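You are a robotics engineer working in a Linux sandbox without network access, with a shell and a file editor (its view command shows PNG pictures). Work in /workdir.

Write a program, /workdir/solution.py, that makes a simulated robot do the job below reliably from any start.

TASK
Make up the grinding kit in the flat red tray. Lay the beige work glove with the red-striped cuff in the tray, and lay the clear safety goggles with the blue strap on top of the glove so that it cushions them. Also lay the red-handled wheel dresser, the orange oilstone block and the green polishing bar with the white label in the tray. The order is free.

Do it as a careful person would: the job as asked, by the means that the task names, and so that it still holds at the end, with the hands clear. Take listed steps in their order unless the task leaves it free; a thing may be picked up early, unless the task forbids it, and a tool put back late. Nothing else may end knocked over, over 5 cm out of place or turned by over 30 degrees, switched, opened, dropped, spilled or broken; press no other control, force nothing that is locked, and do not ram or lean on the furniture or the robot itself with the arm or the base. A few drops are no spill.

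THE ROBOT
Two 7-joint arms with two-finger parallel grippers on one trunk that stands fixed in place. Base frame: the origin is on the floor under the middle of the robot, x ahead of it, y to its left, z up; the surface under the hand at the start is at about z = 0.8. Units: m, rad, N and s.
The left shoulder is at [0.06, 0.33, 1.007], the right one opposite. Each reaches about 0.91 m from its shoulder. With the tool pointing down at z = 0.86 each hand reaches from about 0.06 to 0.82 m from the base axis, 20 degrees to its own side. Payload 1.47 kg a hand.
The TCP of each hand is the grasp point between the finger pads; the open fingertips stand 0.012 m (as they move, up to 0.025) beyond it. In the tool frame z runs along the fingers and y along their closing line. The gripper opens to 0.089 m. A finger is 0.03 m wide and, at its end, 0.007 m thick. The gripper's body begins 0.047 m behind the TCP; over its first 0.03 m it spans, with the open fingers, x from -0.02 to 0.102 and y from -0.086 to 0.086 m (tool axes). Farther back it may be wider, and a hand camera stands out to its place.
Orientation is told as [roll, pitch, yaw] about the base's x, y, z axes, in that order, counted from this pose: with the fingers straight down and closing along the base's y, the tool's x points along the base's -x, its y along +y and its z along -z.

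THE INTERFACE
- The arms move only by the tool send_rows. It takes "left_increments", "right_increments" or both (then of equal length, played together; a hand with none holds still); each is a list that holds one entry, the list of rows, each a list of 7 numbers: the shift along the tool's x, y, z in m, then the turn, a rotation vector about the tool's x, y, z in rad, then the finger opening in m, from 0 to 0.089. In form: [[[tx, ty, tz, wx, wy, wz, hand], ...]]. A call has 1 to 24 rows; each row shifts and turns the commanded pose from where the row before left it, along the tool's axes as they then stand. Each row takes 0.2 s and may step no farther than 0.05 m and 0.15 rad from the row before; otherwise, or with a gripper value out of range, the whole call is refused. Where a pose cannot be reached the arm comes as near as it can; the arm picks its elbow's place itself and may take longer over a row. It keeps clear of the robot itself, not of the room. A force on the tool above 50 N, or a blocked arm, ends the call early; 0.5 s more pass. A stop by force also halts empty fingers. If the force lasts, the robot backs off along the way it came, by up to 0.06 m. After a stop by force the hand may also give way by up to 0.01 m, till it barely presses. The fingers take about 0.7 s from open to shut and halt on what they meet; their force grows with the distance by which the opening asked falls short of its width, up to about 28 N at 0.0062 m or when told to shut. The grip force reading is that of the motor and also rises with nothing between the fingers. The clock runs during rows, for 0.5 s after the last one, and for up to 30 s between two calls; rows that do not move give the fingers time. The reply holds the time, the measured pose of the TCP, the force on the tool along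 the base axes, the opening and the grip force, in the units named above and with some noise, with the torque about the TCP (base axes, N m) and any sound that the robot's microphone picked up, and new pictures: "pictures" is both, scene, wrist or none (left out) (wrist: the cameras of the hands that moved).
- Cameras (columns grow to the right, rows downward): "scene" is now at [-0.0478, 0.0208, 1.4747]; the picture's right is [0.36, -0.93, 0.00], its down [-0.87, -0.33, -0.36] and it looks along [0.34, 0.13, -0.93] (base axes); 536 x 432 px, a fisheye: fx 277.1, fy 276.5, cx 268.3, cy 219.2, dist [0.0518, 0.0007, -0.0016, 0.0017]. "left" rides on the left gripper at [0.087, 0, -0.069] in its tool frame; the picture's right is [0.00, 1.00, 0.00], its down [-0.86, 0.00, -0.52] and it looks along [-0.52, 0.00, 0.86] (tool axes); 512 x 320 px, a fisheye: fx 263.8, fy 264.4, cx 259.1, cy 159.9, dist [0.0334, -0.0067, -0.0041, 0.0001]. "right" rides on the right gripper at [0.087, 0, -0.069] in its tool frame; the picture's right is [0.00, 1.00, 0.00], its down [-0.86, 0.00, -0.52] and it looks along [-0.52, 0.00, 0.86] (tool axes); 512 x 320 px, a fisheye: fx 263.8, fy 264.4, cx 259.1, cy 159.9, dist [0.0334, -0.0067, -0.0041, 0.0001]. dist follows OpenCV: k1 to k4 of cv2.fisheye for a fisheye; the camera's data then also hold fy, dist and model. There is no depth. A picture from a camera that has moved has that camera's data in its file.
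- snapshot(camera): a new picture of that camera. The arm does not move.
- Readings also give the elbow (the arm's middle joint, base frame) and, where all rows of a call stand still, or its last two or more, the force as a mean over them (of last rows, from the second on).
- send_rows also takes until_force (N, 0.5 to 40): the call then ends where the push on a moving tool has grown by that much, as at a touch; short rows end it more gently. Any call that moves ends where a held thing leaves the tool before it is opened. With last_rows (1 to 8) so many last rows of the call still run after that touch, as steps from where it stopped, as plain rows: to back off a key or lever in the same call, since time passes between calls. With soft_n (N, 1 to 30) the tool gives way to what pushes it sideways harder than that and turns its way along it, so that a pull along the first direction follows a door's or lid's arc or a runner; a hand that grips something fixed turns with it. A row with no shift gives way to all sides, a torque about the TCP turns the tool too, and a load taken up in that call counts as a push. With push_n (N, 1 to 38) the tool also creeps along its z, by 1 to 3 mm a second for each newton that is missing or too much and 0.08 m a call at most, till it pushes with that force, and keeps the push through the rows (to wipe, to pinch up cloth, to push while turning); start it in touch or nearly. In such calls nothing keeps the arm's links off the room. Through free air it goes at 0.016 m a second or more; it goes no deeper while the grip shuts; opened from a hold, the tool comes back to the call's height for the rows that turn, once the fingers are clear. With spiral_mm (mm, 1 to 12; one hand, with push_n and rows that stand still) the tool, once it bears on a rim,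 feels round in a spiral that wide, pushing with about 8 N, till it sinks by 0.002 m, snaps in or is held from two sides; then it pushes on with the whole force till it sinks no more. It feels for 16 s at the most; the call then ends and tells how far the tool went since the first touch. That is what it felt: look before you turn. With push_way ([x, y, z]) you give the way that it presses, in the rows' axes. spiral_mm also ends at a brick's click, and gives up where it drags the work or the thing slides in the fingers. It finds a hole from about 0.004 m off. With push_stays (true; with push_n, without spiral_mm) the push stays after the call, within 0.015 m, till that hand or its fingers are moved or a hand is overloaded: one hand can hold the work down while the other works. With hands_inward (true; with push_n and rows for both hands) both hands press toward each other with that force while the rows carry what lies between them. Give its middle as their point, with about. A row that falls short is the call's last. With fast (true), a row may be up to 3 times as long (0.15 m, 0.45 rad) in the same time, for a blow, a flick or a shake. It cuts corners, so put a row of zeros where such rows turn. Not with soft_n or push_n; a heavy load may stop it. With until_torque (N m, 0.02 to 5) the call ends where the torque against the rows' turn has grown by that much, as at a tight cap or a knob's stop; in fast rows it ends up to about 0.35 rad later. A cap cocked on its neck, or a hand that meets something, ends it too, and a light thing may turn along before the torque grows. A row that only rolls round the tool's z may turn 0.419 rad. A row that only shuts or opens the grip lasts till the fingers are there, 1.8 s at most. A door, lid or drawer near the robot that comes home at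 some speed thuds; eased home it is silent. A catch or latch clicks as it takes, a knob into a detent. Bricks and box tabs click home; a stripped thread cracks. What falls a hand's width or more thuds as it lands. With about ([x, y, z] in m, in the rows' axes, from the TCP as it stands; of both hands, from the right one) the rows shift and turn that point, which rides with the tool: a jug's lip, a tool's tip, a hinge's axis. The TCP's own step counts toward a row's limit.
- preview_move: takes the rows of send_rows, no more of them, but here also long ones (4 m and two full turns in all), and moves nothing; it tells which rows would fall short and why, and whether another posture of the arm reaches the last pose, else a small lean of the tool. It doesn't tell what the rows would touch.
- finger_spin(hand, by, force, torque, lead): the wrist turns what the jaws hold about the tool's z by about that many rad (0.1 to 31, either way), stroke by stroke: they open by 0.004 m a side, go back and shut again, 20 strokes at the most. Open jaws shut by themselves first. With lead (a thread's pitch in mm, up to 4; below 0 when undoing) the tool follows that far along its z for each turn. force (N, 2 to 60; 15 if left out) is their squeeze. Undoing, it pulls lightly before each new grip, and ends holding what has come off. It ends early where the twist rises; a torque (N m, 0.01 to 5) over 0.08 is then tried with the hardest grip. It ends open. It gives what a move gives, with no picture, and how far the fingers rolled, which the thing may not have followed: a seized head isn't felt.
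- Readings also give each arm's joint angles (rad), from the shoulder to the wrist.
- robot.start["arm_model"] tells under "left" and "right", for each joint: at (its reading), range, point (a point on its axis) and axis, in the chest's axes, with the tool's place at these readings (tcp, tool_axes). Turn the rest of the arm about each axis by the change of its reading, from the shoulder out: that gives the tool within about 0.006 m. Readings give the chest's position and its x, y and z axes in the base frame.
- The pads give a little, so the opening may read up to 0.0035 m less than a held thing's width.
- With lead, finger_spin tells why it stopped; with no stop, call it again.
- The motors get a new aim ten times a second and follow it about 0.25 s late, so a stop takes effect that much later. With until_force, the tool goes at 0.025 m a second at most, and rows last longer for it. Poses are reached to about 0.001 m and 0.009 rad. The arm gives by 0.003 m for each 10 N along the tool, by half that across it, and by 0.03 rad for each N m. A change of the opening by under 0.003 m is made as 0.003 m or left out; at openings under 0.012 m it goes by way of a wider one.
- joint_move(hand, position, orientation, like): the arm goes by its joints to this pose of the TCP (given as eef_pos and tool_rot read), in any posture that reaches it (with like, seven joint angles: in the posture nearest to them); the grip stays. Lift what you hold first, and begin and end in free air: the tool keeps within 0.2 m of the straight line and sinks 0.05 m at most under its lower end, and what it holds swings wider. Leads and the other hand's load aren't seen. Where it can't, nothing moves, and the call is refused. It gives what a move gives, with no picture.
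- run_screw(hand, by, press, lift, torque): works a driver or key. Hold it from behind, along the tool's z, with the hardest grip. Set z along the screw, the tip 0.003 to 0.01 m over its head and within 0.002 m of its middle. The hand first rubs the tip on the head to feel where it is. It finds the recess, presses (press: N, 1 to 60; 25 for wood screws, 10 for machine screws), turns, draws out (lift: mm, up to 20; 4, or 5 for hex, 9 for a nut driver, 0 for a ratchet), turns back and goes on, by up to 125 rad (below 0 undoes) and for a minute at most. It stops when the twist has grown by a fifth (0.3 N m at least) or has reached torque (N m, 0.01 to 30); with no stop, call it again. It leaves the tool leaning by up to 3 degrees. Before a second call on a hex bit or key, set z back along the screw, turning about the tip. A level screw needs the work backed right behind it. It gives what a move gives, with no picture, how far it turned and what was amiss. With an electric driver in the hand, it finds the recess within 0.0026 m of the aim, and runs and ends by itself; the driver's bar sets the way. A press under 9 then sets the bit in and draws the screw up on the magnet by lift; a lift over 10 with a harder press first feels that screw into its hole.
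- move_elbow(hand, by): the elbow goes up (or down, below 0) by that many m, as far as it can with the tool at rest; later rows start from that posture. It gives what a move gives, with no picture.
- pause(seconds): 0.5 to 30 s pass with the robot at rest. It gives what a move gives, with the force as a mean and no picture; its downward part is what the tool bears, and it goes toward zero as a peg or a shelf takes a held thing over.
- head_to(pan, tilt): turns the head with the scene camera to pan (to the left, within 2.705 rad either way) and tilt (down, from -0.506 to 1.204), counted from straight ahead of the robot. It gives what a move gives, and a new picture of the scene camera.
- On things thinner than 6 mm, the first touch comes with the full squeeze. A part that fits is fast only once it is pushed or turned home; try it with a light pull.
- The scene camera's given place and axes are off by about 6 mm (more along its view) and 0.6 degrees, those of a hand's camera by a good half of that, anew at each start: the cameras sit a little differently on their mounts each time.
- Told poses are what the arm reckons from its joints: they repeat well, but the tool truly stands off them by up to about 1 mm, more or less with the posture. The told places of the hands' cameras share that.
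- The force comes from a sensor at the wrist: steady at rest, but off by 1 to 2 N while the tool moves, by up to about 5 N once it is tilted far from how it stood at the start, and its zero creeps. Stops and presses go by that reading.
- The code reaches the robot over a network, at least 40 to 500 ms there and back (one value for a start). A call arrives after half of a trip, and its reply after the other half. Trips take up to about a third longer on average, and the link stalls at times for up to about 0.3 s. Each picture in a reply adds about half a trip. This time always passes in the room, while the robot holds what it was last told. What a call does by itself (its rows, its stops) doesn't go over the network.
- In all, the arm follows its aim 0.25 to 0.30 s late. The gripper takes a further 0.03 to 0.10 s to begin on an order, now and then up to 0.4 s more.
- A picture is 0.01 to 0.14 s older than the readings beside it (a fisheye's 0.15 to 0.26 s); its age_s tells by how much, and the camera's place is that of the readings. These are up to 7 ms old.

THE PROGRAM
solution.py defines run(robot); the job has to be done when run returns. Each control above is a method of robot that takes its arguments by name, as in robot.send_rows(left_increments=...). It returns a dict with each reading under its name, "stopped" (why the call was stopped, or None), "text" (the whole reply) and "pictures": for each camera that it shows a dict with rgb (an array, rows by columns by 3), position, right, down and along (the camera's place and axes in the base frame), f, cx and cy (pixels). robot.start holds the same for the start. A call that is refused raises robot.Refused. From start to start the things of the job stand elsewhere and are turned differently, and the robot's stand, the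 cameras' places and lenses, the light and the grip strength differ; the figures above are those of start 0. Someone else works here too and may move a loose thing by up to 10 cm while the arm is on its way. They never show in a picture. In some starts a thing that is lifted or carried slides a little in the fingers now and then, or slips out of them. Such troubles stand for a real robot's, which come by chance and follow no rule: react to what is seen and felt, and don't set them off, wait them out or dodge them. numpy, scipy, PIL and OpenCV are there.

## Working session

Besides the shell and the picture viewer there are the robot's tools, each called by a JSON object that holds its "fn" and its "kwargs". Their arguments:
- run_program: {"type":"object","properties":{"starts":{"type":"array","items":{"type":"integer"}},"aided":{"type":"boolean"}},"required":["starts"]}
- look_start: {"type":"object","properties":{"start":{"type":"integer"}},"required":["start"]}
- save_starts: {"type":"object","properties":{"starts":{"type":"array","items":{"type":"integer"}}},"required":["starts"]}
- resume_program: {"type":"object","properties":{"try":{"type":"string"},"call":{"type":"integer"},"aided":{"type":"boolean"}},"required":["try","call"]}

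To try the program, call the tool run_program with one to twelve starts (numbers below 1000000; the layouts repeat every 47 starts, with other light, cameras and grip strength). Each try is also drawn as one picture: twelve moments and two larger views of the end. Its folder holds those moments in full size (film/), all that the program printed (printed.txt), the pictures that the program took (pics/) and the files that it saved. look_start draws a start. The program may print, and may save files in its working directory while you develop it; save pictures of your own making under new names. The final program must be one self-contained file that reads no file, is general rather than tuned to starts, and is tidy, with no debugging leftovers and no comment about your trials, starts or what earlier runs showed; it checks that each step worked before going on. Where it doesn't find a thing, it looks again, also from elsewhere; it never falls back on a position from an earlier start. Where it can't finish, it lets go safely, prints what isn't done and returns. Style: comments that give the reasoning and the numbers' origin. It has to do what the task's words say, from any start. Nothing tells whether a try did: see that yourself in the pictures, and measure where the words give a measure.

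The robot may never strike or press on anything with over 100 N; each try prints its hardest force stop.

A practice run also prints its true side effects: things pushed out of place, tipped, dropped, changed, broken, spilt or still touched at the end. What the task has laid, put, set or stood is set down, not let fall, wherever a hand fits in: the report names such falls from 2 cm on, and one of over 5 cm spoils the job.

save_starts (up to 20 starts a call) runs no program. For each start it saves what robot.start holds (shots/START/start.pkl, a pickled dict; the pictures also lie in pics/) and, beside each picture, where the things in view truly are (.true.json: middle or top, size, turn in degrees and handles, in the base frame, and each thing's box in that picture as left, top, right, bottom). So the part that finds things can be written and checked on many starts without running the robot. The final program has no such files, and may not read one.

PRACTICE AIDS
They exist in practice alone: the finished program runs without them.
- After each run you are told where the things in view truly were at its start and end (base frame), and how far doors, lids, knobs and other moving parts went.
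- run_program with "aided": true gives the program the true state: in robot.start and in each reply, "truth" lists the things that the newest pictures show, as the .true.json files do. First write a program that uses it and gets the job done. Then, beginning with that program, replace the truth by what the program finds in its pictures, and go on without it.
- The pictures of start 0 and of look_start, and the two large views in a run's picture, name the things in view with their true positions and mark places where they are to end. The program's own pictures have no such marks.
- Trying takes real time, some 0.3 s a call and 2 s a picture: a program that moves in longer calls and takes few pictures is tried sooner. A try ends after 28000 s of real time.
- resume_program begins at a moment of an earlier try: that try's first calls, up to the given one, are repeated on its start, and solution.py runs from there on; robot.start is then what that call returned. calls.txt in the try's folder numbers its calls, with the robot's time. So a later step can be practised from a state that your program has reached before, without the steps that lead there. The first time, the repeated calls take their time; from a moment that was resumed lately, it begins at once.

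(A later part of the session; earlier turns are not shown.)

```bash
cd /workdir && cat dev/src/c_plan.py
```

```text
# ------------------------------------------------------------ grips and plans

# What the pads close on: its middle in the thing's own axes, its thickness, and
# the height down to which the fingertips go.  The goggles are taken by the frame,
# one finger inside the strap and above the nose piece.
Hold = namedtuple('Hold', 'middle width floor')
HOLD = {
    'bar': Hold((0, 0, 0.016), 0.035, 0.004),
    'stone': Hold((0, 0, 0.011), 0.040, 0.003),
    'dresser': Hold((0.012, 0, 0.012), 0.023, 0.003),
    'goggles': Hold((0, -0.055, 0.062), 0.046, 0.029),
    'glove': Hold((0.094, -0.034, 0.0255), 0.030, 0.003),   # the inner pad's spot, see pinching
}
PITCHES = (0, 0.15, 0.3, 0.45, 0.6)
# Rolling lifts one finger, so the lower the thing, the less it may roll.
ROLL_LIMIT = {'bar': 0.34, 'stone': 0.18, 'dresser': 0.18, 'goggles': 0.3}
HANDY = 0.70        # up to this far from a shoulder, a thing can be gripped however it is turned
CARRY = 0.045       # loads travel this high: over the 25 mm rim, and a slip is no long fall
EASE = 0.007        # each finger backs off this far to let go between other things

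# The pinch is turned by this much, so that the inner pad's whole width gets a fold of the
# finger end while the outer one still slides past the thumb.
GLOVE_SLANT = 0.155
GLOVE_SAG = 0.060   # the hand is this far above its last pose when the glove's loose side lands
GLOVE_HANG = 0.100  # that side hangs down by this much at the most
# Let down out of a pinch, the glove unfolds and ends a little off: the hand aims this far off.
GLOVE_AIM = Place(0.022, 0.017, 0.2, 0)
# How fingertips slide a thing: their opening, the height at which they press, the u and v
# of the spots to try, best first, and how far from its middle each tip may stand.  Set
# wide apart they can turn the glove.  They sit astride the dresser's round handle, and
# tow the goggles from inside the strap.
Press = namedtuple('Press', 'opening top us vs limits')
ALONG = (0, -0.02, 0.02, -0.04, 0.04)
PRESS = {
    'glove': Press(0.07, 0.026, (-0.015, -0.045, 0.015, -0.08, 0.05), (0, -0.035, 0.035),
                   (0.112, 0.066)),
    'goggles': Press(0.015, 0.0, (0,), (0.048,), (0.03, 0.06)),
    'bar': Press(0.015, 0.030, ALONG, (0, -0.008, 0.008), (0.052, 0.018)),
    'stone': Press(0.015, 0.020, ALONG, (0, -0.008, 0.008), (0.052, 0.018)),
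    'dresser': Press(0.015, 0.020, ALONG, (0,), (0.052, 0.018)),
}

# pick: the tool's pose in the thing's own axes; hold: the same for setting it down (glove:
# see draping); spot: where it goes, in the axes of the tray (goggles: of the glove; a
# slide: of the base); steps: see pinching.
Plan = namedtuple('Plan', 'cost hand opening pick hold spot steps', defaults=(None,))


def hover_height(name):
    """How far over its grip a hand has its fingertips 18 mm clear of the thing."""
    return SIZE[name][2] + 0.018 - HOLD[name].floor


def grip_pose(hold, axes, opening, shift=0.0):
    """The tool aimed at the hold's middle (plus a shift along u), its lowest tip at the floor."""
    tips = np.vstack([finger_points(w)[:12] for w in (opening, hold.width)])
    lowest = (axes[..., 2, :] @ tips.T).min(-1)
    depth = (hold.floor - hold.middle[2] - lowest) / axes[..., 2, 2]
    return hold.middle + np.multiply.outer(shift, EX) + depth[..., None] * axes[..., 2], axes


def shutting(name, opening):
    """Points that the fingertips pass as they shut on a thing, in tool axes."""
    return np.vstack([finger_points(w)[:12] for w in np.linspace(HOLD[name].width, opening, 4)])


def best_picks(name, places):
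    """The cheapest way to pick a thing up, for each hand, camera side, pitch and grip point.

    These stay the same till it is set down.  For the farthest spots a tool is held
    30 mm off its middle.  Far things that lie across the arm also need some roll,
    or jaws that come askew and turn the thing as they shut, which they can only do
    at its middle.
    """
    hold, obstacles = HOLD[name], blocks(places, [name])
    rolls = ROLL_LIMIT[name] * np.linspace(-1, 1, 5)
    skews = (0, -0.2, 0.2, -0.4, 0.4) if name in TOOLS else (0,)
    leans = [(pitch, 0) for pitch in PITCHES] + [(PITCHES[-1], 0.03)] * (name in TOOLS)
    towards, pitches, shifts = np.array([(side, pitch, -back * np.cos(side)) for side in (0, np.pi)
                                         for pitch, back in leans]).T[..., None]
    if name == 'dresser':       # the fingers stay clear of its wider head
        shifts = np.minimum(shifts, 0.01)
    # The jaws open 30 mm wider than the thing, or 18 mm where room is short.  One that lies
    # across something is tilted, and its place less sure: they open wider still.
    slacks = (0.043 if places[name].z > TRAY_FLOOR + 0.005 else 0.03, 0.018)
    best = {}
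    for hand, skew, slack in itertools.product(HANDS, skews, slacks):
        opening = min(WIDEST, hold.width / np.cos(skew) + 0.045 * abs(np.tan(skew)) + slack)
        picks = grip_pose(hold, tool_axes(towards + skew, pitches, rolls), opening, shifts)
        poses = pose_at(places[name], picks)
        costs = (np.maximum(effort(hand, poses, opening, obstacles),
                            effort(hand, raised(poses, hover_height(name)), opening, obstacles))
                 + NEVER * (clearance(carried(shutting(name, opening), poses), obstacles) < 0.002)
                 + 3 * pitches ** 2 + 2 * (rolls / ROLL_LIMIT[name]) ** 2 + 80 * abs(shifts)
                 + 5 * abs(skew) + NEVER * (skew * shifts != 0) + 1.0 * (slack < 0.02))
        for i, j in enumerate(costs.argmin(1)):
            if costs[i, j] < (best[hand, i].cost if (hand, i) in best else NEVER):
                # A thing gripped with a roll tilts part way with the pads: it is set down at half.
                level = tool_axes(towards[i, 0], pitches[i, 0], rolls[j] / 2)
                best[hand, i] = Plan(costs[i, j], hand, opening, (picks[0][i, j], picks[1][i, j]),
                                     grip_pose(hold, level, hold.width, shifts[i, 0]), None)
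    return list(best.values())


def later_picks(name, places):
    """The picks to keep room for.  A thing that has none yet will be slid into the clear."""
    here, shoulder = places[name], SHOULDER[nearer_hand(places[name])]
    x, y, _ = shoulder + HANDY * unit((to_base(here, 0 * UP) - shoulder) * [1, 1, 0])
    return best_picks(name, places) or best_picks(name, {name: Place(x, y, here.yaw, BENCH)})


def poses_over(under, spots, hold):
    """Tool poses in the base frame that bring a held thing to each of many spots."""
    turns = rot(UP, spots[:, 2])
    return pose_at(under, (spots[:, [0, 1, 3]] + turns @ hold[0], turns @ hold[1]))


def turning(hand, a, b):
    """A small cost for twisting the wrist between two poses."""
    return 0.3 * abs(posture(hand, a)[3] - posture(hand, b)[3])


def footprints(name, spots):
    """Half sizes, along the tray's axes, of a tool at the spots and of the fingers on it."""
    halves = np.array([np.array(SIZE[name][:2]) / 2, [0.05, HOLD[name].width / 2 + EASE + 0.011]])
    across = abs(np.sin(spots[:, 2])) > 0.5
    return np.where(across[:, None, None], halves[:, ::-1], halves)


def tool_options(name, places, plans):
    """All spots in the tray that a tool can be brought to by these picks: spots, costs, plans."""
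    tray = places['tray']
    # Tools lie along or across the tray, on a grid finer than the gaps between them.
    grid = itertools.product(np.arange(-0.18, 0.181, 0.012), np.arange(-0.108, 0.109, 0.009),
                             np.arange(4) * np.pi / 2, [TRAY_FLOOR - BENCH])
    spots = np.array(list(grid))
    wall_gap = (TRAY_ROOM - abs(spots[:, :2]) - footprints(name, spots).max(1)).min(1)
    spots, wall_gap = spots[wall_gap > 0.003], wall_gap[wall_gap > 0.003]
    if not plans:
        return spots[:0], np.zeros(0), []
    costs = []
    for plan in plans:
        poses = raised(poses_over(tray, spots, plan.hold), CARRY)
        costs.append(plan.cost + strain(plan.hand, poses)
                     + turning(plan.hand, pose_at(places[name], plan.pick), poses))
    which, costs = np.argmin(costs, 0), np.min(costs, 0) + crowding(wall_gap)
    # A tool fills the same room end for end: keep the cheaper way round.
    order = np.argsort(costs)
    rooms = np.round(np.c_[spots[order, :2], abs(np.sin(spots[order, 2]))], 4) + 0.0
    keep = order[np.unique(rooms, axis=0, return_index=True)[1]]
    keep = keep[costs[keep] < NEVER]
    return spots[keep], costs[keep], [plans[i] for i in which[keep]]


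def share_out(options, places, waiting):
    """Spots for up to three tools together: the whole cost, and each one's plan.

    options: tool_options by name.  waiting: what will have left its present place.
    """
    obstacles = blocks(places, ['tray', *waiting])
    short = {}
    for name, (spots, costs, plans) in options.items():
        fingers = finger_points(HOLD[name].width + 2 * EASE)[12:18] * [3, 1, 0]
        points = np.vstack([outline(name), fingers])
        points = carried(points, poses_over(places['tray'], spots, (np.zeros(3), np.eye(3))))
        costs = costs + crowding(clearance(points, obstacles))
        # The cheapest spot of each 24 x 18 mm cell keeps the joint search small.
        order = np.argsort(costs)
        cells = np.c_[np.floor(spots[order, :2] / [0.024, 0.018] + 0.25),
                      abs(np.sin(spots[order, 2])) > 0.5]
        keep = order[np.sort(np.unique(cells, axis=0, return_index=True)[1])][:160]
        keep = keep[costs[keep] < NEVER]
        if len(keep):
            short[name] = spots[keep], costs[keep], [plans[i] for i in keep]
    # One axis for each tool: every combination of spots gets its own costs plus its crowding.
    names = list(short)
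    total = np.zeros([len(short[name][0]) for name in names], np.float32)

    def spread(values, *axes):
        return values.reshape([n if i in axes else 1 for i, n in enumerate(total.shape)])

    for i, name in enumerate(names):
        total += spread(short[name][1], i)
    for (i, a), (j, b) in itertools.combinations(enumerate(names), 2):
        offset = abs(short[a][0][:, None, :2] - short[b][0][None, :, :2])
        size_a, size_b = footprints(a, short[a][0]), footprints(b, short[b][0])
        gaps = [(offset - size_a[:, None, m] - size_b[None, :, n]).max(-1)
                for m, n in ((0, 0), (0, 1), (1, 0))]   # both are never held at once
        total += spread(crowding(np.min(gaps, 0)), i, j)
    best = np.unravel_index(total.argmin(), total.shape)
    chosen = {name: short[name][2][k]._replace(spot=Place(*short[name][0][k]))
              for name, k in zip(names, best)}
    return float(total[best]) + NEVER * (len(options) - len(names)), chosen


def plan_tool(name, places, waiting):
    """A plan for one tool that leaves room for the others that are still waiting."""
    options = {tool: tool_options(tool, places, later_picks(tool, places))
               for tool in waiting if tool in TOOLS and tool in places}
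    options[name] = tool_options(name, places, best_picks(name, places))
    cost, chosen = share_out(options, places, [name, *waiting])
    if cost >= NEVER:
        cost, chosen = share_out({name: options[name]}, places, [name])
    return chosen.get(name)


def plan_goggles(places, picks):
    """The goggles go on the glove's middle, best with strap and frame along its length.

    They are shifted by up to 12 mm, so that the frame, which bears them, stands well on it.
    """
    yaws = np.arange(24) * np.pi / 12
    spots = np.array([(u - 0.012 * np.sin(yaw) * abs(np.cos(yaw)), 0.012 * np.cos(yaw) ** 3, yaw,
                       SIZE['glove'][2]) for u in (0, -0.025, 0.025) for yaw in yaws])
    obstacles, best = blocks(places, ['goggles']), None
    for plan in picks:
        poses = poses_over(places['glove'], spots, plan.hold)
        costs = (plan.cost + effort(plan.hand, raised(poses, 0.04), plan.opening, obstacles)
                 + turning(plan.hand, pose_at(places['goggles'], plan.pick), poses)
                 + 2 * np.cos(spots[:, 2]) ** 2 + 40 * abs(spots[:, 0]))
        if costs.min() < (best.cost if best else NEVER):
            best = plan._replace(cost=costs.min(), spot=Place(*spots[costs.argmin()]))
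    return best


def pinching(towards, pitch):
    """How the fingers pinch the glove up: (position, axes, opening) steps in its own axes.

    The glove is flat and too wide for the jaws, and bends along two lines 27 mm to each
    side of its middle.  Only at its fingers' end can one pad stand beside the edge while
    the other rests on top, beyond both lines.  That pad stays; the outer one slides
    towards it along the bench, 4 mm a step, and raises the glove into a ridge.  The
    hand leans so that both pads keep their heights.
    """
    inner, _, floor = HOLD['glove']
    corner = 0.015 * abs(np.sin(pitch)) * UP    # a pitched fingertip stands on one corner
    steps = []
    for opening in np.arange(WIDEST, 0.05, -0.004):
        lean = rot(UP, -GLOVE_SLANT) @ rot(EX, -np.arcsin((inner[2] - floor) / opening))
        axes = lean @ tool_axes(towards, pitch)
        position = inner + corner + opening / 2 * lean[:, 1] - overhang(opening) * axes[:, 2]
        steps.append((position, axes, opening))
    return steps


def draping(hold):
    """Tool poses, in the axes of the glove as it is to lie, that let it down flat.

    Its loose side lands first, on edge; the hand then draws away from it while it
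    sinks, so that this side trails behind and is not folded under.
    """
    offsets = (0, -0.08, GLOVE_HANG + CARRY), (0, -0.08, GLOVE_SAG), (0, 0, 0)
    return [pose_at(GLOVE_AIM, (hold[0] + offset, hold[1])) for offset in offsets]


def wall_gaps(points, spots):
    """How far inside the tray's walls a thing's points lie at each of many spots."""
    points = points @ np.swapaxes(rot(UP, spots[:, 2]), 1, 2)
    return (TRAY_ROOM - abs(points[..., :2] + spots[:, None, :2])).min((1, 2))


def plan_glove(places, flipped):
    """How to pinch the glove and where to let it down: well inside, as it lands inexactly.

    For a glove that lies on its other face, all of it is done in mirror image.
    """
    glove, tray, obstacles = places['glove'], places['tray'], blocks(places, ['glove'])
    if glove.z > TRAY_FLOOR + 0.005:
        # A hump is flattened first.  Where it only lies across something, the fingers
        # press its end down to the ground, so they need room there.
        if not perch('glove', glove._replace(z=0), places):
            return None
        end = place_on(glove, Place(*HOLD['glove'].middle[:2], 0, 0))
        glove = glove._replace(z=foot_height('glove', end, places))
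    mirror = np.diag([1, -1 if flipped else 1, 1])

    def facing(poses):
        return [(mirror @ pose[0], mirror @ pose[1] @ mirror, *pose[2:]) for pose in poses]

    grid = itertools.product((0, -0.025, 0.025, -0.045, 0.045), (0, -0.02, 0.02), (0, np.pi),
                             (0, -0.2, 0.2, -0.4, 0.4))
    spots = np.array([(u, v, end + skew, TRAY_FLOOR - BENCH) for u, v, end, skew in grid])
    # The loose side lands 115 mm to the side of the aim.
    landing = to_base(GLOVE_AIM, [(-0.135, -0.115, 0), (0.11, -0.115, 0)])
    fit = (2 * penalty(wall_gaps(outline('glove') @ mirror, spots), 0.04, -0.005)
           + penalty(wall_gaps(landing @ mirror, spots), 0.02, -0.04)
           + 2 * abs(np.sin(spots[:, 2])))
    best = None
    # The pads get little of the glove if they pitch by much.
    for hand, towards, pitch in itertools.product(HANDS, (0, np.pi), (0, 0.15)):
        steps = pinching(towards, pitch)
        # The fingers come down with the outer one 10 mm clear of the thumb's flank.
        aside = rot(UP, -GLOVE_SLANT) @ (0.026 * EY)
        pick, first, last = facing([(steps[0][0] + aside, steps[0][1]), steps[0], steps[-1]])
        pushing = pose_at(glove, (np.linspace(pick[0], first[0], 3), pick[1]))
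        pinched = pose_at(glove, last)
        picking = max(effort(hand, pushing, WIDEST, obstacles).max(),
                      effort(hand, raised(pushing, hover_height('glove')), WIDEST, obstacles)[0],
                      effort(hand, pinched, last[2], obstacles),
                      effort(hand, raised(pinched, GLOVE_HANG + CARRY), 0.03, obstacles))
        if picking >= NEVER:
            continue
        # For a far tray the hand may lean further, or let the cuff touch down first.
        for lean, dip in itertools.product((0, 0.2), (0, 0.2)):
            position, axes = steps[-1][0], rot(EX, -lean) @ rot(EY, -dip) @ steps[-1][1]
            drape = facing(draping((position + overhang(0.03) * (steps[-1][1] - axes)[:, 2], axes)))
            way = [poses_over(tray, spots, pose) for pose in drape]
            costs = (picking + np.max([effort(hand, poses, 0.05, obstacles) for poses in way], 0)
                     + fit + turning(hand, pinched, way[0])
                     + 10 * pitch ** 2 + 5 * lean + 8 * dip + 0.5 * (towards > 0))
            if costs.min() < (best.cost if best else NEVER):
                best = Plan(costs.min(), hand, WIDEST, pick, drape, Place(*spots[costs.argmin()]),
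                            facing(steps))
    return best


def plan_move(name, places, flipped, waiting=()):
    """The best way to take a thing from where it lies to where it belongs, or None."""
    if name == 'glove':
        return plan_glove(places, flipped)
    if name == 'goggles':
        return plan_goggles(places, best_picks(name, places))
    return plan_tool(name, places, waiting)


def plan_slide(name, places, target):
    """How two fingertips, pressed on a thing, can slide it to a place; None if they cannot."""
    (opening, top, *spots, limits), here = PRESS[name], places[name]
    if name in ('bar', 'stone') and abs(wrap(target.yaw - here.yaw)) > 0.1:
        opening = 0.06      # only fingertips set wide apart can turn it
    towards, pitches, us, vs = np.array(list(itertools.product(
        np.arange(16) * np.pi / 8, (*PITCHES, 0.75, 0.9), *spots))).T
    middles, axes = np.c_[us, vs, 0 * us], tool_axes(towards, pitches)
    # Pitched fingertips press with their lower corners, 15 mm off the tool's axis.
    corners = np.outer(pitches > 0, -0.015 * EX) + [0, 0, overhang(opening)]
    presses = middles + top * UP - (axes @ corners[..., None])[..., 0], axes
    obstacles = blocks(places, [name])
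    # Both fingertips stay on the thing and never pass over another.  One that lies
    # across something is pressed far from that, where it rests on the ground.
    tips = middles[:, None] + [[-0.5], [0.5]] * (opening * axes[:, None, :, 1])
    paths = np.linspace(*(to_base(place._replace(z=BENCH), tips) for place in (here, target)), 20)
    gaps = clearance(paths, obstacles).min(0)
    choice = (NEVER * (abs(tips[..., :2]) > limits).any((1, 2))
              + (4 if here.z > target.z + 0.01 else 0.5) * penalty(gaps, 0.1, 0.004)
              + 30 * np.hypot(us - us[0], 2 * (vs - vs[0]))
              + 3 * pitches ** 2
              + (20 * np.sin(towards) ** 2 if name == 'dresser' else 0.5 * np.cos(towards) ** 2))
    if name == 'goggles':       # the hand's body comes down beside their frame
        frame = 0, -0.045, 0, 0.082, 0.035, SIZE[name][2]
        choice += crowding(clearance(carried(hand_points(opening), presses), [frame]))
    start, end, best = pose_at(here, presses), pose_at(target, presses), None
    for hand in HANDS:
        costs = (np.max([effort(hand, poses, opening, obstacles)
                         for poses in (start, raised(start, 0.03), end, raised(end, 0.03))], 0)
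                 + turning(hand, start, end) + choice
                 + 1.5 * (name == 'glove' and hand == 'right'))     # the left one has just laid it
        i = costs.argmin()
        if costs[i] < (best.cost if best else NEVER):
            best = Plan(costs[i], hand, opening, (presses[0][i], axes[i]), None, target)
    return best


def plan_flattening(places, area, flipped):
    """The stroke that flattens a humped glove, or None if it has no room to spread.

    It falls on its -v side, which stays bent under it.  Stroking the ridge 60 mm towards
    +v brings that side out again, while the glove itself goes half as far at the most.
    """
    here = places['glove']._replace(z=foot_height('glove', places['glove'], places))
    half, whole = (place_on(here, Place(0, -way if flipped else way, 0, 0)) for way in (0.03, 0.06))
    swept = np.vstack([to_base(place, cover('glove', 0.005)) for place in (here, half)])
    if clearance(swept, blocks(places, ['glove'])) < 0 or outside(area, np.array(half)) > 0.02:
        return None
    return plan_slide('glove', {**places, 'glove': here}, whole)


def plan_freeing(name, places, area, flipped, dragged, vain):
    """A slide that takes a thing off or away from what keeps the fingers from gripping it.

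    dragged: how far such slides have taken the tray along.  It is not to go on that way.
    vain: the headings of slides that left the thing where it is.  Others are tried first.
    """
    here, others = places[name], blocks(places, [name])
    humped = name == 'glove' and here.z > TRAY_FLOOR + 0.005
    flattening = humped and len(vain) < 3 and plan_flattening(places, area, flipped)
    if flattening:
        return flattening
    # Directions (in sixteenths of a turn from +u), lengths and turns.  Towing only goes to +v.
    choices = {'glove': (range(16), np.arange(0.03, 0.2, 0.03), np.arange(-3, 4) * 0.35),
               'goggles': (range(2, 7), (0.07, 0.1), (0,))}
    sides, ways, turns = np.array(list(itertools.product(
        *choices.get(name, (range(16), np.arange(0.015, 0.1, 0.015), np.arange(-2, 3) * 0.4))))).T
    angles = here.yaw + sides * np.pi / 8
    moves = np.c_[ways * np.cos(angles), ways * np.sin(angles), turns]
    stages = [here[:3] + share * moves for share in (0, 0.25, 0.5, 0.75, 1)]
    poses = [(stage * [1, 1, 0] + BENCH * UP, rot(UP, stage[:, 2])) for stage in stages]
    points = cover(name, 0.005)
    shapes = np.array([carried(points, pose) for pose in poses])
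    if humped:      # it is to end with room to be flattened
        points = np.vstack([points, points + 0.03 * (-EY if flipped else EY)])
    # Far away the hand has to lean outwards, and then only grips what lies along the arm.
    arm = stages[-1][:, :2] - SHOULDER[nearer_hand(here)][:2]
    crosswise = abs(np.sin(stages[-1][:, 2] - heading(arm)))
    costs = (3 * penalty(clearance(carried(points, poses[-1]), others), 0.04, 0.003)
             + (30 + 100 * crosswise) * np.maximum(np.linalg.norm(arm, axis=1) - HANDY, 0)
             + penalty(outside(area, stages[-1]), -0.04, 0.0)
             + 20 * ways + 2 * abs(turns)
             + 4 * sum(np.cos(angles - angle) > 0.7 for angle in vain))
    for block in others:
        if clearance(shapes[0, 0], [block]) > 0.006:    # it is not to meet anything on its way,
            costs += NEVER * (clearance(shapes, [block]).min(0) < 0.002)
        elif block[-1] > here.z:                        # nor to push at what it lies beside
            gaps = clearance(np.array([pose[0][:, None] for pose in poses]), [block])
            costs += NEVER * (gaps.min(0) < gaps[0] - 0.002)
    if clearance(shapes[0, 0], blocks({'tray': places['tray']})) < 0.006:
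        costs += NEVER * (moves[:, :2] @ dragged > 0)
    # The cheapest slide that a hand can make competes with the next five that lead to a grip.
    plans = []
    for i in np.argsort(costs)[:250]:
        if costs[i] >= NEVER or len(plans) == 6:
            break
        target = Place(*stages[-1][i], BENCH)
        target = target._replace(z=foot_height(name, target, {'tray': places['tray']}))
        move = plan_move(name, {**places, name: target}, flipped)
        plan = (move or not plans) and plan_slide(name, places, target)
        if plan:
            plans.append(plan._replace(cost=plan.cost + costs[i] + (move.cost if move else 20)))
    return min(plans, key=lambda plan: plan.cost, default=None)


def plan_arranging(places, waiting):
    """Where to slide the glove so that the other things find room; None if it may stay."""
    tray, glove = places['tray'], places['glove']
    tools = [name for name in waiting if name in TOOLS and name in places]
    options = {name: tool_options(name, places, later_picks(name, places)) for name in tools}
    picks = later_picks('goggles', places) if 'goggles' in waiting and 'goggles' in places else []

    def cramp(place):
        """The cost of laying the rest with the glove at a place; capped, so that both count."""
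        layout = {**places, 'glove': place}
        goggles = plan_goggles(layout, picks)
        return min(share_out(options, layout, tools)[0], 100) + (goggles.cost if goggles else 50)

    here = Place(*to_own(tray, [glove.x, glove.y, 0])[:2], wrap(glove.yaw - tray.yaw), 0)
    inside = wall_gaps(outline('glove'), np.array([here]))[0] > 0.003
    best, best_cost = None, cramp(glove) - 4 if inside else np.inf      # sliding has to pay
    corner = TRAY_ROOM - np.array(SIZE['glove'][:2]) / 2 - 0.016    # a slide ends up to 10 mm off
    lengthwise, in_the_way = np.pi * (abs(here.yaw) > np.pi / 2), blocks(places, ['tray', 'glove'])
    for u, v in itertools.product((-corner[0], 0, corner[0]), (-corner[1], 0, corner[1])):
        target = place_on(tray, Place(u, v, lengthwise, TRAY_FLOOR - BENCH))
        plan = plan_slide('glove', places, target)
        if plan and clearance(to_base(target, outline('glove')), in_the_way) > 0:
            cost = plan.cost + cramp(target) + 20 * apart(glove, target)
            if cost < best_cost:
                best, best_cost = plan, cost
    return best
```

```bash
cd /workdir && cat dev/src/d_job.py
```

```text
# --------------------------------------------------------------------- the job

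# Parked out to the sides, the arms hide nothing of the bench from the head camera.
PARKING = {'left': np.array([0.17, 0.62, 1.12]), 'right': np.array([0.17, -0.62, 1.12])}
ELBOW_UP = [-1.2, -0.5, 0.0, 2.2, 0.0, 1.4, 0.0]    # joint angles near that pose, for both arms
TOUCH = 3.0         # N; a moving tool's force reading is off by up to 2 N
HEAVY = 5.0         # N; no thing weighs over 3 N, while lifting the tray's side takes over 7 N
VIEW_DISTANCE = {'tray': 0.42, 'glove': 0.34, 'goggles': 0.28}      # 0.24 for the tools
CLOSE = 0.008       # from those distances a sighting's doubt is less than this
ATTEMPTS = 24       # for each thing: enough for four falls, each with five slides and a new grip


class Job:
    """The robot's readings, what is known of the things, and the steps that change both."""

    def __init__(self, robot):
        self.robot = robot
        self.readings = dict(robot.start)
        self.opening = dict.fromkeys(HANDS, WIDEST)     # as last asked for
        self.parked = set()
        self.mounts = {}        # each hand camera's error, see mount_error
        self.places = {}        # where each thing was last seen
        self.doubts = {}        # how far off each place that was seen may be
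        self.area = None        # where the bench is known to be, see spanned
        self.attempts = dict.fromkeys(ORDER, 0)
        self.current = None     # the thing that is being worked on
        self.tare = 0.0         # the downward force that the hand read before it gripped
        self.flipped = False    # whether the glove lies on its other face
        self.slides = []        # each slide so far: from which place, and its heading
        self.dragged = np.zeros(2)      # how far slides have taken the tray along
        self.laid = set()       # what has been set down gently and not dropped since
        self.fumbled = set()    # what the fingers failed to lift from where it lies

    # ---- moving

    def call(self, control, **arguments):
        """Use one of the robot's controls and keep its readings."""
        reply = getattr(self.robot, control)(**arguments)
        self.readings.update(reply)
        return reply

    def pose(self, hand):
        """A hand's measured position and axes."""
        turn = Rotation.from_euler('xyz', self.readings[hand + '_tool_rot']).as_matrix()
        return np.array(self.readings[hand + '_eef_pos']), turn @ ZERO_TURN

    def width(self, hand):
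        return self.readings[hand + '_width']

    def weight(self, hand):
        return -self.readings[hand + '_force'][2]

    def play(self, hand, poses, **options):
        """One call through (position, axes, opening) steps; gives why it stopped, or None."""
        rows = [[*(a[1].T @ (b[0] - a[0])), *Rotation.from_matrix(a[1].T @ b[1]).as_rotvec(),
                 min(b[2], WIDEST)] for a, b in zip(poses, poses[1:])]
        self.opening[hand] = rows[-1][6]
        self.parked.discard(hand)
        rows = np.array(rows).tolist()
        return self.call('send_rows', **{hand + '_increments': [rows]}, **options)['stopped']

    def follow(self, hand, poses, step=0.045, opening=None, **options):
        """Move through the poses, by at most `step` a row; gives why it stopped, or None.

        The rows stay a tenth under the limits of 0.05 m and 0.15 rad, 24 of them to a call.
        """
        opening = self.opening[hand] if opening is None else opening
        steps = []
        for a, b in zip([self.pose(hand), *poses], poses):
            angle = Rotation.from_matrix(a[1].T @ b[1]).magnitude()
            count = int(max(np.linalg.norm(b[0] - a[0]) / step, angle / 0.135)) + 1
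            steps += zip(*between(a, b, np.arange(1, count + 1) / count), [opening] * count)
        for first in range(0, len(steps), 24):
            # Later calls go on from the commanded pose, which the step before names.
            before = steps[first - 1] if first else self.pose(hand)
            stopped = self.play(hand, [before, *steps[first:first + 24]], **options)
            if stopped:
                return stopped
        return None

    def reach(self, hand, poses, **options):
        """Follow an empty hand's way to its end.

        Coming off a thing that the fingers only touched stops a call as if it had been lost.
        """
        for _ in range(3):
            stopped = self.follow(hand, poses, **options)
            if not stopped or 'left the tool' not in stopped:
                break
            here = self.pose(hand)[0]
            poses = poses[int(np.argmin([np.linalg.norm(p[0] - here) for p in poses])):]
        if stopped or np.linalg.norm(self.pose(hand)[0] - poses[-1][0]) > 0.012:
            raise Setback(f'the {hand} hand did not get where it was sent ({stopped})')

    def press_along(self, hand, goal, force, rows):
        """Move level to a pose's place and heading, pressing downwards all the way."""
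        start = self.pose(hand)
        shares = np.r_[np.zeros(5), np.linspace(0, 1, rows + 1)]    # the push builds up first
        way = between(start, at_height(goal, start[0][2]), shares)
        self.play(hand, [(*pose, self.opening[hand]) for pose in zip(*way)],
                  push_n=force, push_way=(-UP @ start[1]).tolist())

    def set_fingers(self, hand, opening):
        here = self.pose(hand)
        self.play(hand, [here, (*here, opening)])

    def travel(self, hand, goal, opening=WIDEST):
        """Bring an empty hand to a pose, past all the things."""
        widest = max(opening, self.opening[hand])
        way, _ = route(hand, self.pose(hand), goal, widest, blocks(self.places))
        self.reach(hand, way, opening=opening)

    def lower(self, hand, goal, beyond=0.0):
        """Go to a pose and on downwards till a touch; gives how far above the pose it ended."""
        for _ in range(3):
            stopped = self.follow(hand, [raised(goal, -beyond)], step=0.005, until_force=TOUCH)
            if not stopped or 'left the tool' not in stopped:
                break
        return self.pose(hand)[0][2] - goal[0][2]

    def rise(self, hand, by):
        """Draw an empty hand up out of the things, and back a little where it is stretched."""
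        position, axes = self.pose(hand)
        back = unit((SHOULDER[hand] - position) * [1, 1, 0])
        excess = max(0.0, posture(hand, (position + by * UP, axes))[1] - 0.64)
        self.reach(hand, [(position + by * UP + excess * back, axes)], step=0.02)

    def park(self, hand):
        """Take an arm aside, and give it a posture with room in every joint."""
        if hand in self.parked:
            return
        goal = PARKING[hand], tool_axes(heading(PARKING[hand] - SHOULDER[hand]))
        turn = Rotation.from_matrix(goal[1] @ ZERO_TURN).as_euler('xyz')
        # A joint move may sink on its way: from low down, or if refused, rows go there first.
        for by_rows in (self.pose(hand)[0][2] < 1.0, True):
            if by_rows:
                self.travel(hand, goal)
            with contextlib.suppress(self.robot.Refused):
                self.call('joint_move', hand=hand, position=goal[0].tolist(),
                          orientation=turn.tolist(), like=ELBOW_UP)
                break
        self.parked.add(hand)

    # ---- looking

    def photograph(self, hand):
        """A hand camera's picture, with the hand's own fingers masked."""
        self.call('pause', seconds=0.5)     # a picture is up to 0.26 s old: let the arm settle
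        camera = self.call('snapshot', camera=hand)['pictures'][hand]
        points = finger_points(self.width(hand))
        fingers = [carried(points[side * points[:, 1] > 0], self.pose(hand)) for side in (-1, 1)]
        return Picture(camera, self.mounts.get(hand), fingers)

    def sight(self, picture, name, least=0.5):
        """A thing's sighting.  While it is being handled, the glove may take any of its shapes."""
        shapes = {'glove': ['flipped glove' if self.flipped else 'glove']}.get(name, [])
        if name == self.current == 'glove':
            shapes = ['glove', 'flipped glove', 'humped glove']
        return picture.find(name, self.places, least, shapes)

    def believe(self, name, sighting):
        """Keep a sighting's place, with the height of whatever lifts the thing off the ground."""
        place = sighting.place
        if name in ORDER:       # the places are kept in the order in which things came to lie
            earlier = ['tray', *itertools.takewhile(lambda key: key != name, self.places)]
            below = {key: self.places[key] for key in earlier if key in self.places}
            place = place._replace(z=perch(name, place, below))
        if name == self.current == 'glove' and sighting.doubt < CLOSE:
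            # A flat glove matches its model by over 0.75, a tilted one by under 0.7.
            if sighting.shape == 'humped glove' or sighting.match < 0.72:
                place = place._replace(z=max(place.z, TRAY_FLOOR + 0.03))
            else:
                self.flipped = sighting.shape == 'flipped glove'
        self.places[name], self.doubts[place] = place, sighting.doubt

    def note(self, picture, sought=None):
        """Bring the places up to date; gives the names of what the picture shows.

        A look from afar does not overrule a closer one, unless the thing has plainly moved.
        sought: what the picture was aimed at.  It is accepted even if it lies askew, which
        the tray never does.
        """
        seen = set()
        for name in SIZE:
            old = self.places.get(name)
            sighting = self.sight(picture, name, 0.3 if name == sought != 'tray' else 0.5)
            if sighting:
                seen.add(name)
                if (sighting.doubt < max(CLOSE, 1.3 * self.doubts.get(old, 1))
                        or apart(old, sighting.place) > 3 * sighting.doubt):
                    self.believe(name, sighting)
        return seen

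    def overview(self):
        """The head camera's picture."""
        self.call('pause', seconds=0.5)
        return Picture(self.call('snapshot', camera='scene')['pictures']['scene'])

    def survey(self):
        """Look at everything from the head, with the arms out of the way."""
        for hand in HANDS:
            self.park(hand)
        self.call('head_to', pan=0.2, tilt=0.85)    # this takes in the whole bench
        self.note(self.overview())

    def view(self, hand, place, distance, towards=None, plumb=False):
        """A hand camera's picture of a place.

        towards: a heading for the hand's camera side.  plumb: look straight down instead.
        """
        self.park(other(hand))
        target = to_base(place, 0.012 * UP)
        if plumb:
            axes = tool_axes(heading(target - SHOULDER[hand]), SIGHT)
        else:
            axes = tool_axes(heading(self.pose(hand)[1][:, 0]) if towards is None else towards)
        self.travel(hand, lookout(hand, target, axes, distance, blocks(self.places)))
        return self.photograph(hand)

    def locate(self, name):
        """A thing's place.  If unknown, it is looked for from the head, then from each hand."""
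        if name not in self.places:
            self.survey()
        # From 0.45 m, looks at these five points cover all of the bench that the arms reach.
        for x, y in ((0.6, 0.0), (0.7, 0.45), (0.4, 0.4), (0.7, -0.35), (0.4, -0.3)):
            if name not in self.places:
                self.note(self.view(HANDS[y < 0], Place(x, y, 0, BENCH), 0.45))
        if name not in self.places:
            raise DeadEnd(f'cannot find the {name}')
        return self.places[name]

    def inspect(self, hand, name, towards=None):
        """Measure a thing from close by; gives the names of all that the picture showed.

        After a mishap it may lie at any height, which only misleads a slanting look.
        """
        distance, plumb = VIEW_DISTANCE.get(name, 0.24), self.attempts.get(name, 0) > 1
        for _ in range(3):
            place = self.locate(name)
            seen = self.note(self.view(hand, place, distance, towards, plumb), name)
            if name not in seen:
                del self.places[name]
            elif np.hypot(self.places[name].x - place.x, self.places[name].y - place.y) < 0.05:
                return seen
        raise DeadEnd(f'cannot make out the {name} from close by')

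    def calibrate(self, hand):
        """Find a hand camera's error, which is 5 mm at the bench, from three looks at the tray."""
        for _ in range(2):
            tray = self.locate('tray')
            outwards = heading(to_base(tray, 0 * UP) - SHOULDER[hand])
            pictures = [self.view(hand, tray, VIEW_DISTANCE['tray'], outwards + turn)
                        for turn in (1.5, 0, -1.5)]
            trays = [picture.find('tray', self.places) for picture in pictures]
            # The looks only belong together if nobody moved the tray between them.
            if all(trays) and all(apart(t.place, trays[1].place) < 0.03 for t in trays):
                self.mounts[hand] = mount_error(pictures, trays[1].place)
            for picture in pictures:
                self.note(picture)
            if hand in self.mounts:
                return

    # ---- one thing

    def lies_well(self, name):
        """Whether a thing, as last seen, lies where the task wants it."""
        if not (name in self.places and support(name) in self.places):
            return False
        place = self.places[name]
        if name == 'goggles':       # the frame and the strap's back both stand on the glove
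            feet = to_own(self.places['glove'], to_base(place, [(0, -0.045, 0), (0, 0.04, 0)]))
            return self.lies_well('glove') and (abs(feet[:, :2]) < [0.115, 0.062]).all()
        points = to_own(self.places['tray'], to_base(place, outline(name)))
        return place.z < TRAY_FLOOR + 0.005 and (abs(points[:, :2]) < TRAY_ROOM + 0.004).all()

    def undone(self):
        """What has not been laid in its place.  A thing that only fell there is among it."""
        return [name for name in ORDER if not (name in self.laid and self.lies_well(name))]

    def waiting(self, but=None):
        """What is still to be tried."""
        return [name for name in self.undone() if name != but and self.attempts[name] < ATTEMPTS]

    def plan(self, name):
        """The best way to move a thing from where it lies now, or None."""
        self.locate(name)
        self.locate(support(name))
        return plan_move(name, self.places, self.flipped, self.waiting(name))

    def approach(self, name):
        """Measure a thing, plan, and bring the open hand over it; None if there is no plan.

        Someone may move the thing meanwhile, so a last look has to show it still there.
        That look is too close to measure by; if it is in doubt, the thing is measured anew.
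        """
        place, can = self.locate(name), self.places.get('can')
        if can and np.hypot(can.x - place.x, can.y - place.y) < 0.28:
            # The hand will come near the can, whose foot may be hidden from the head.
            self.note(self.view(nearer_hand(can), can, 0.46), 'can')
        plan, before = self.plan(name), None
        for _ in range(4):
            if plan:
                axes = pose_at(self.places[name], plan.pick)[1]
                self.inspect(plan.hand, name, heading(axes[:, 0]))
            else:
                self.inspect(nearer_hand(self.places[name]), name)
            plan, place = self.plan(name), self.places[name]
            if plan is None:
                return None
            self.park(other(plan.hand))
            over = raised(pose_at(place, plan.pick), hover_height(name))
            self.travel(plan.hand, over, plan.opening)
            sighting = self.sight(self.photograph(plan.hand), name)
            if any(witness and apart(witness, place) < 0.012
                   for witness in (sighting and sighting.place, before)):
                return plan
            before = place
        raise Setback(f'cannot find the {name} twice at the same place')

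    def holds(self, hand, name):
        """Whether the fingers stand about as far apart as the thing is thick.

        Pads and glove give way in the grip, and a thing that is held askew reads wider.
        """
        return -0.012 < self.width(hand) - HOLD[name].width < 0.022

    def descend(self, name, plan, beyond=0.0):
        """Sink the open fingers to their first pose at a thing; gives how far above it they end."""
        hand, pose = plan.hand, pose_at(self.places[name], plan.pick)
        above, self.tare = at_height(pose, self.pose(hand)[0][2]), self.weight(hand)
        if np.linalg.norm(above[0] - self.pose(hand)[0]) > 0.004:
            self.reach(hand, [above])
        short = self.lower(hand, pose, beyond)
        if short > 0.007:
            self.fumbled.add(name)
            raise Setback(f'the fingers met something above the {name}')
        return short

    def grip(self, name, hand):
        """Shut the fingers with their full force, and make sure that they hold the thing."""
        self.laid.discard(name)
        # What lies across something gives a shallow grip.  Unless it then comes up
        # cleanly, it is slid off before the next try.
        if self.places[name].z > foot_height(name, self.places[name], self.places) + 0.005:
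            self.fumbled.add(name)
        self.set_fingers(hand, 0.0)
        if not self.holds(hand, name):
            self.fumbled.add(name)
            raise Setback(f'the fingers did not close on the {name}')

    def haul(self, name, hand, poses, **options):
        """Move a held thing; gives why the move stopped, or None."""
        stopped = self.follow(hand, poses, **options)
        if not self.holds(hand, name):
            self.places[name] = Place(*self.pose(hand)[0][:2], 0, BENCH)    # to be looked for here
            raise Setback(f'the {name} slipped out of the fingers')
        return stopped

    def lift(self, name, hand, by):
        """Raise a gripped thing, and make sure that it comes up alone.

        A call also stops where the thing merely settles in the fingers.
        """
        goal = raised(self.pose(hand), by)
        del self.places[name]
        if all(self.haul(name, hand, [goal], step=0.013) for _ in range(3)):
            raise Setback(f'the {name} does not come up')
        if self.weight(hand) - self.tare > HEAVY:
            self.fumbled.add(name)
            raise Setback(f'something came up with the {name}')
        self.fumbled.discard(name)

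    def carry(self, name, hand, goal, load, gripped):
        """Carry a held thing to a pose.  load: its points, measured from the TCP.

        A thing that has slid down in the fingers would drag the light tray along.  A slide
        of 10 mm shows as about 1 mm in the opening, so that is compared with the one it
        was `gripped` at before each stretch, and after a slide the way goes on higher.
        """
        obstacles, first = blocks(self.places, [name]), self.pose(hand)
        for higher in (0.0, 0.03):
            start = raised(self.pose(hand), higher)
            points = load @ rot(UP, heading(start[1][:, 0]) - heading(first[1][:, 0])).T
            way, _ = route(hand, start, raised(goal, higher), gripped, obstacles, points, self.area)
            for stretch in np.array_split(np.arange(len(way)), len(way) // 7 + 1):
                slid = not higher and abs(self.width(hand) - gripped) > 0.0011
                if slid or self.haul(name, hand, [way[i] for i in stretch], step=0.032):
                    break
            else:
                return
        raise Setback(f'the way with the {name} is barred')

    def seize(self, name, plan):
        """Sink the fingers beside a thing and grip it; gives how high over its usual grip.

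        A thing that lies across another is somewhere between that one's top and the ground.
        The fingers sink as far as they can without getting the other between them too.
        """
        hand, place = plan.hand, self.places[name]
        jaws = carried(shutting(name, plan.opening), pose_at(place._replace(z=0), plan.pick))
        levels = [block[-1] + 0.003 - HOLD[name].floor for block in blocks(self.places, [name])
                  if clearance(jaws, [block]) < 0.002]
        spare = max(place.z - max([foot_height(name, place, self.places), *levels]), 0)
        higher = self.descend(name, plan, beyond=spare) + spare
        if higher > 0.003:      # they stand on something: leave room for their tips' swing
            swing = overhang(HOLD[name].width) - overhang(plan.opening) + 0.002
            self.reach(hand, [raised(self.pose(hand), swing)])
        self.grip(name, hand)
        return higher

    def move_thing(self, name, plan):
        """Take a tool or the goggles to the planned spot and set it down by touch."""
        hand, place = plan.hand, self.places[name]
        higher = self.seize(name, plan)
        load, gripped = to_base(place, outline(name)) - self.pose(hand)[0], self.width(hand)
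        height = CARRY + 0.01 * (name == 'goggles')     # they pass over the tools and the glove
        self.lift(name, hand, height)
        target = place_on(self.places[support(name)], plan.spot)
        goal = pose_at(target, plan.hold)
        self.carry(name, hand, raised(goal, BENCH + height + higher - target.z), load, gripped)
        self.lower(hand, goal, beyond=0.004)
        held = self.holds(hand, name)
        self.set_fingers(hand, min(WIDEST, max(self.width(hand), HOLD[name].width) + 2 * EASE))
        self.places[name] = target
        self.rise(hand, hover_height(name))
        if not held:
            raise Setback(f'the {name} slipped out just over the tray')

    def pinch_glove(self, plan):
        """Come down astride the glove's edge, push up to it, and pinch the glove into a ridge."""
        hand, glove = plan.hand, self.places['glove']
        clear = self.descend('glove', plan, beyond=glove.z - BENCH + 0.006) + 0.003
        self.laid.discard('glove')
        push = [raised(pose_at(glove, pose), clear) for pose in (plan.pick, plan.steps[0])]
        self.reach(hand, push, step=0.004)
        # 8 N keeps the glove under the inner fingertip; four still rows let that push build up.
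        steps = plan.steps
        for _ in range(3):
            if len(steps) > 2:
                self.play(hand, [steps[0]] * 4 + steps, push_n=8)
                steps = [step for step in steps if step[2] < self.width(hand) + 0.002]
        self.grip('glove', hand)

    def move_glove(self, plan):
        """Lift the glove by a pinch and drape it over the planned spot."""
        hand, glove = plan.hand, self.places['glove']
        self.pinch_glove(plan)
        # It hangs narrower than it lay, and may swing its cuff by 10 degrees.
        hanging = outline('glove') * [1, -0.9 if self.flipped else 0.9, 0] - GLOVE_HANG * UP
        load = to_base(glove, hanging) - self.pose(hand)[0]
        self.lift('glove', hand, GLOVE_HANG + CARRY)
        target = place_on(self.places['tray'], plan.spot)
        above, landed, down = (pose_at(target, pose) for pose in plan.hold)
        self.carry('glove', hand, above, load, self.width(hand))
        self.haul('glove', hand, [landed], step=0.01, until_force=TOUCH)
        # A push of 10 N sinks the hand about as fast as the glove unfolds, and spreads it flat.
        self.press_along(hand, down, 10, 19)
        self.lower(hand, down)
        held = self.holds(hand, 'glove')
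        self.set_fingers(hand, 0.07)
        self.places['glove'] = target
        self.rise(hand, 0.08)
        if not held:
            raise Setback('the glove slipped out just over the tray')

    def slide(self, name, plan):
        """Press two fingertips on a thing and slide it to the planned place.

        One that lies across the rim may hook on it, and the tray slides at 2 N.  So the
        head then watches the tray after every 35 mm, and the slide ends if it comes along.
        """
        hand, place = plan.hand, self.places[name]
        start, end = pose_at(place, plan.pick), pose_at(plan.spot, plan.pick)
        clear = SIZE[name][2] - PRESS[name].top + 0.045
        self.park(other(hand))
        self.travel(hand, raised(start, clear), plan.opening)
        self.lower(hand, start, beyond=place.z - BENCH + 0.005)
        astride = perch(name, place._replace(z=0), {'tray': self.places['tray']}) > 0
        before = astride and self.overview().find('tray', self.places, 0.3)
        way = apart(place, plan.spot)
        count = int(way / 0.035) + 1 if before else 1
        self.places[name] = plan.spot
        for goal in zip(*between(start, end, np.arange(1, count + 1) / count)):
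            # 6 N is several times a thing's weight, so that the pads take it along.
            self.press_along(hand, goal, 6, int(np.clip(way / count / 0.006, 4, 19)))
            after = before and self.overview().find('tray', {'tray': before.place}, 0.3)
            if after and apart(before.place, after.place) > 0.015:
                self.dragged += np.subtract(after.place, before.place)[:2]
                break
        self.rise(hand, clear)

    def free(self, name):
        """Slide a thing to where it can be gripped."""
        self.fumbled.discard(name)
        self.inspect(nearer_hand(self.locate(name)), name)
        self.locate('tray')
        place = self.places[name]
        vain = [angle for start, angle in self.slides if apart(start, place) < 0.012]
        plan = plan_freeing(name, self.places, self.area, self.flipped, self.dragged, vain)
        if plan is None:
            raise DeadEnd(f'there is no way to grip or to slide the {name}')
        self.slides.append((place, heading(np.subtract(plan.spot, place))))
        self.laid.discard(name)
        self.slide(name, plan)

    def arrange_glove(self):
        """Slide the glove aside till it lies wholly inside and leaves room for the rest."""
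        for _ in range(3):
            plan = plan_arranging(self.places, self.waiting('glove'))
            if plan is None:
                return
            self.slide('glove', plan)
            self.review(plan.hand)

    def review(self, hand):
        """Look into the tray; what was laid there and does not show gets a look of its own."""
        unseen = self.laid - self.inspect(hand, 'tray')
        for name in unseen - ({'glove'} if 'goggles' in self.laid else set()):  # they hide it
            self.inspect(hand, name)

    def put(self, name):
        """One attempt at one thing, ending with a look at how it lies."""
        self.current = name
        self.attempts[name] += 1
        if self.attempts[name] > 1:     # the mishap may have shifted the light tray
            self.inspect(nearer_hand(self.locate('tray')), 'tray')
        plan = None if name in self.fumbled else self.approach(name)
        if plan is None:
            return self.free(name)
        if name == 'glove':
            self.move_glove(plan)
        else:
            self.move_thing(name, plan)
        self.laid.add(name)
        self.review(plan.hand)
        if name == 'glove':
            self.arrange_glove()

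    def let_go(self):
        """After a setback: set down whatever a hand still holds, and get the hands clear."""
        for hand in set(HANDS) - self.parked:
            if self.opening[hand] == 0 and self.width(hand) > 0.008:
                # With the TCP 27 mm up, shut fingertips are just clear of the tray's floor.
                self.lower(hand, at_height(self.pose(hand), BENCH + 0.027))
            if self.opening[hand] == 0:
                self.set_fingers(hand, min(WIDEST, self.width(hand) + 2 * EASE))
            for _ in range(3):
                if self.pose(hand)[0][2] < BENCH + 0.1:
                    self.follow(hand, [at_height(self.pose(hand), BENCH + 0.11)], step=0.02)

    def attempt(self, step, *arguments):
        """Run a step.  If it fails, say why and make ready for the next."""
        try:
            step(*arguments)
        except (Setback, self.robot.Refused) as setback:
            print(f'Setback: {setback}')
            if self.current and isinstance(setback, DeadEnd):
                self.attempts[self.current] += 5    # so four dead ends use up a thing's attempts
            self.let_go()

    def work(self):
        """Do what is not done yet, till a last look with the arms parked finds nothing to do."""
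        self.attempt(self.survey)
        for hand in ('right', 'left'):
            self.attempt(self.calibrate, hand)
        if 'tray' not in self.places:
            return
        self.area = spanned(self.places)
        surveyed = False
        while True:
            due = [name for name in self.waiting() if name != 'goggles' or self.lies_well('glove')]
            if due:
                self.attempt(self.put, due[0])
            elif surveyed:
                return
            else:
                self.current = None
                self.attempt(self.survey)
            surveyed = not due


def run(robot):
    """Do the job, and say how it ended."""
    job = Job(robot)
    job.work()
    undone = job.undone()
    print('Not done: ' + ', '.join(undone) if undone else 'The kit is made up.')
```

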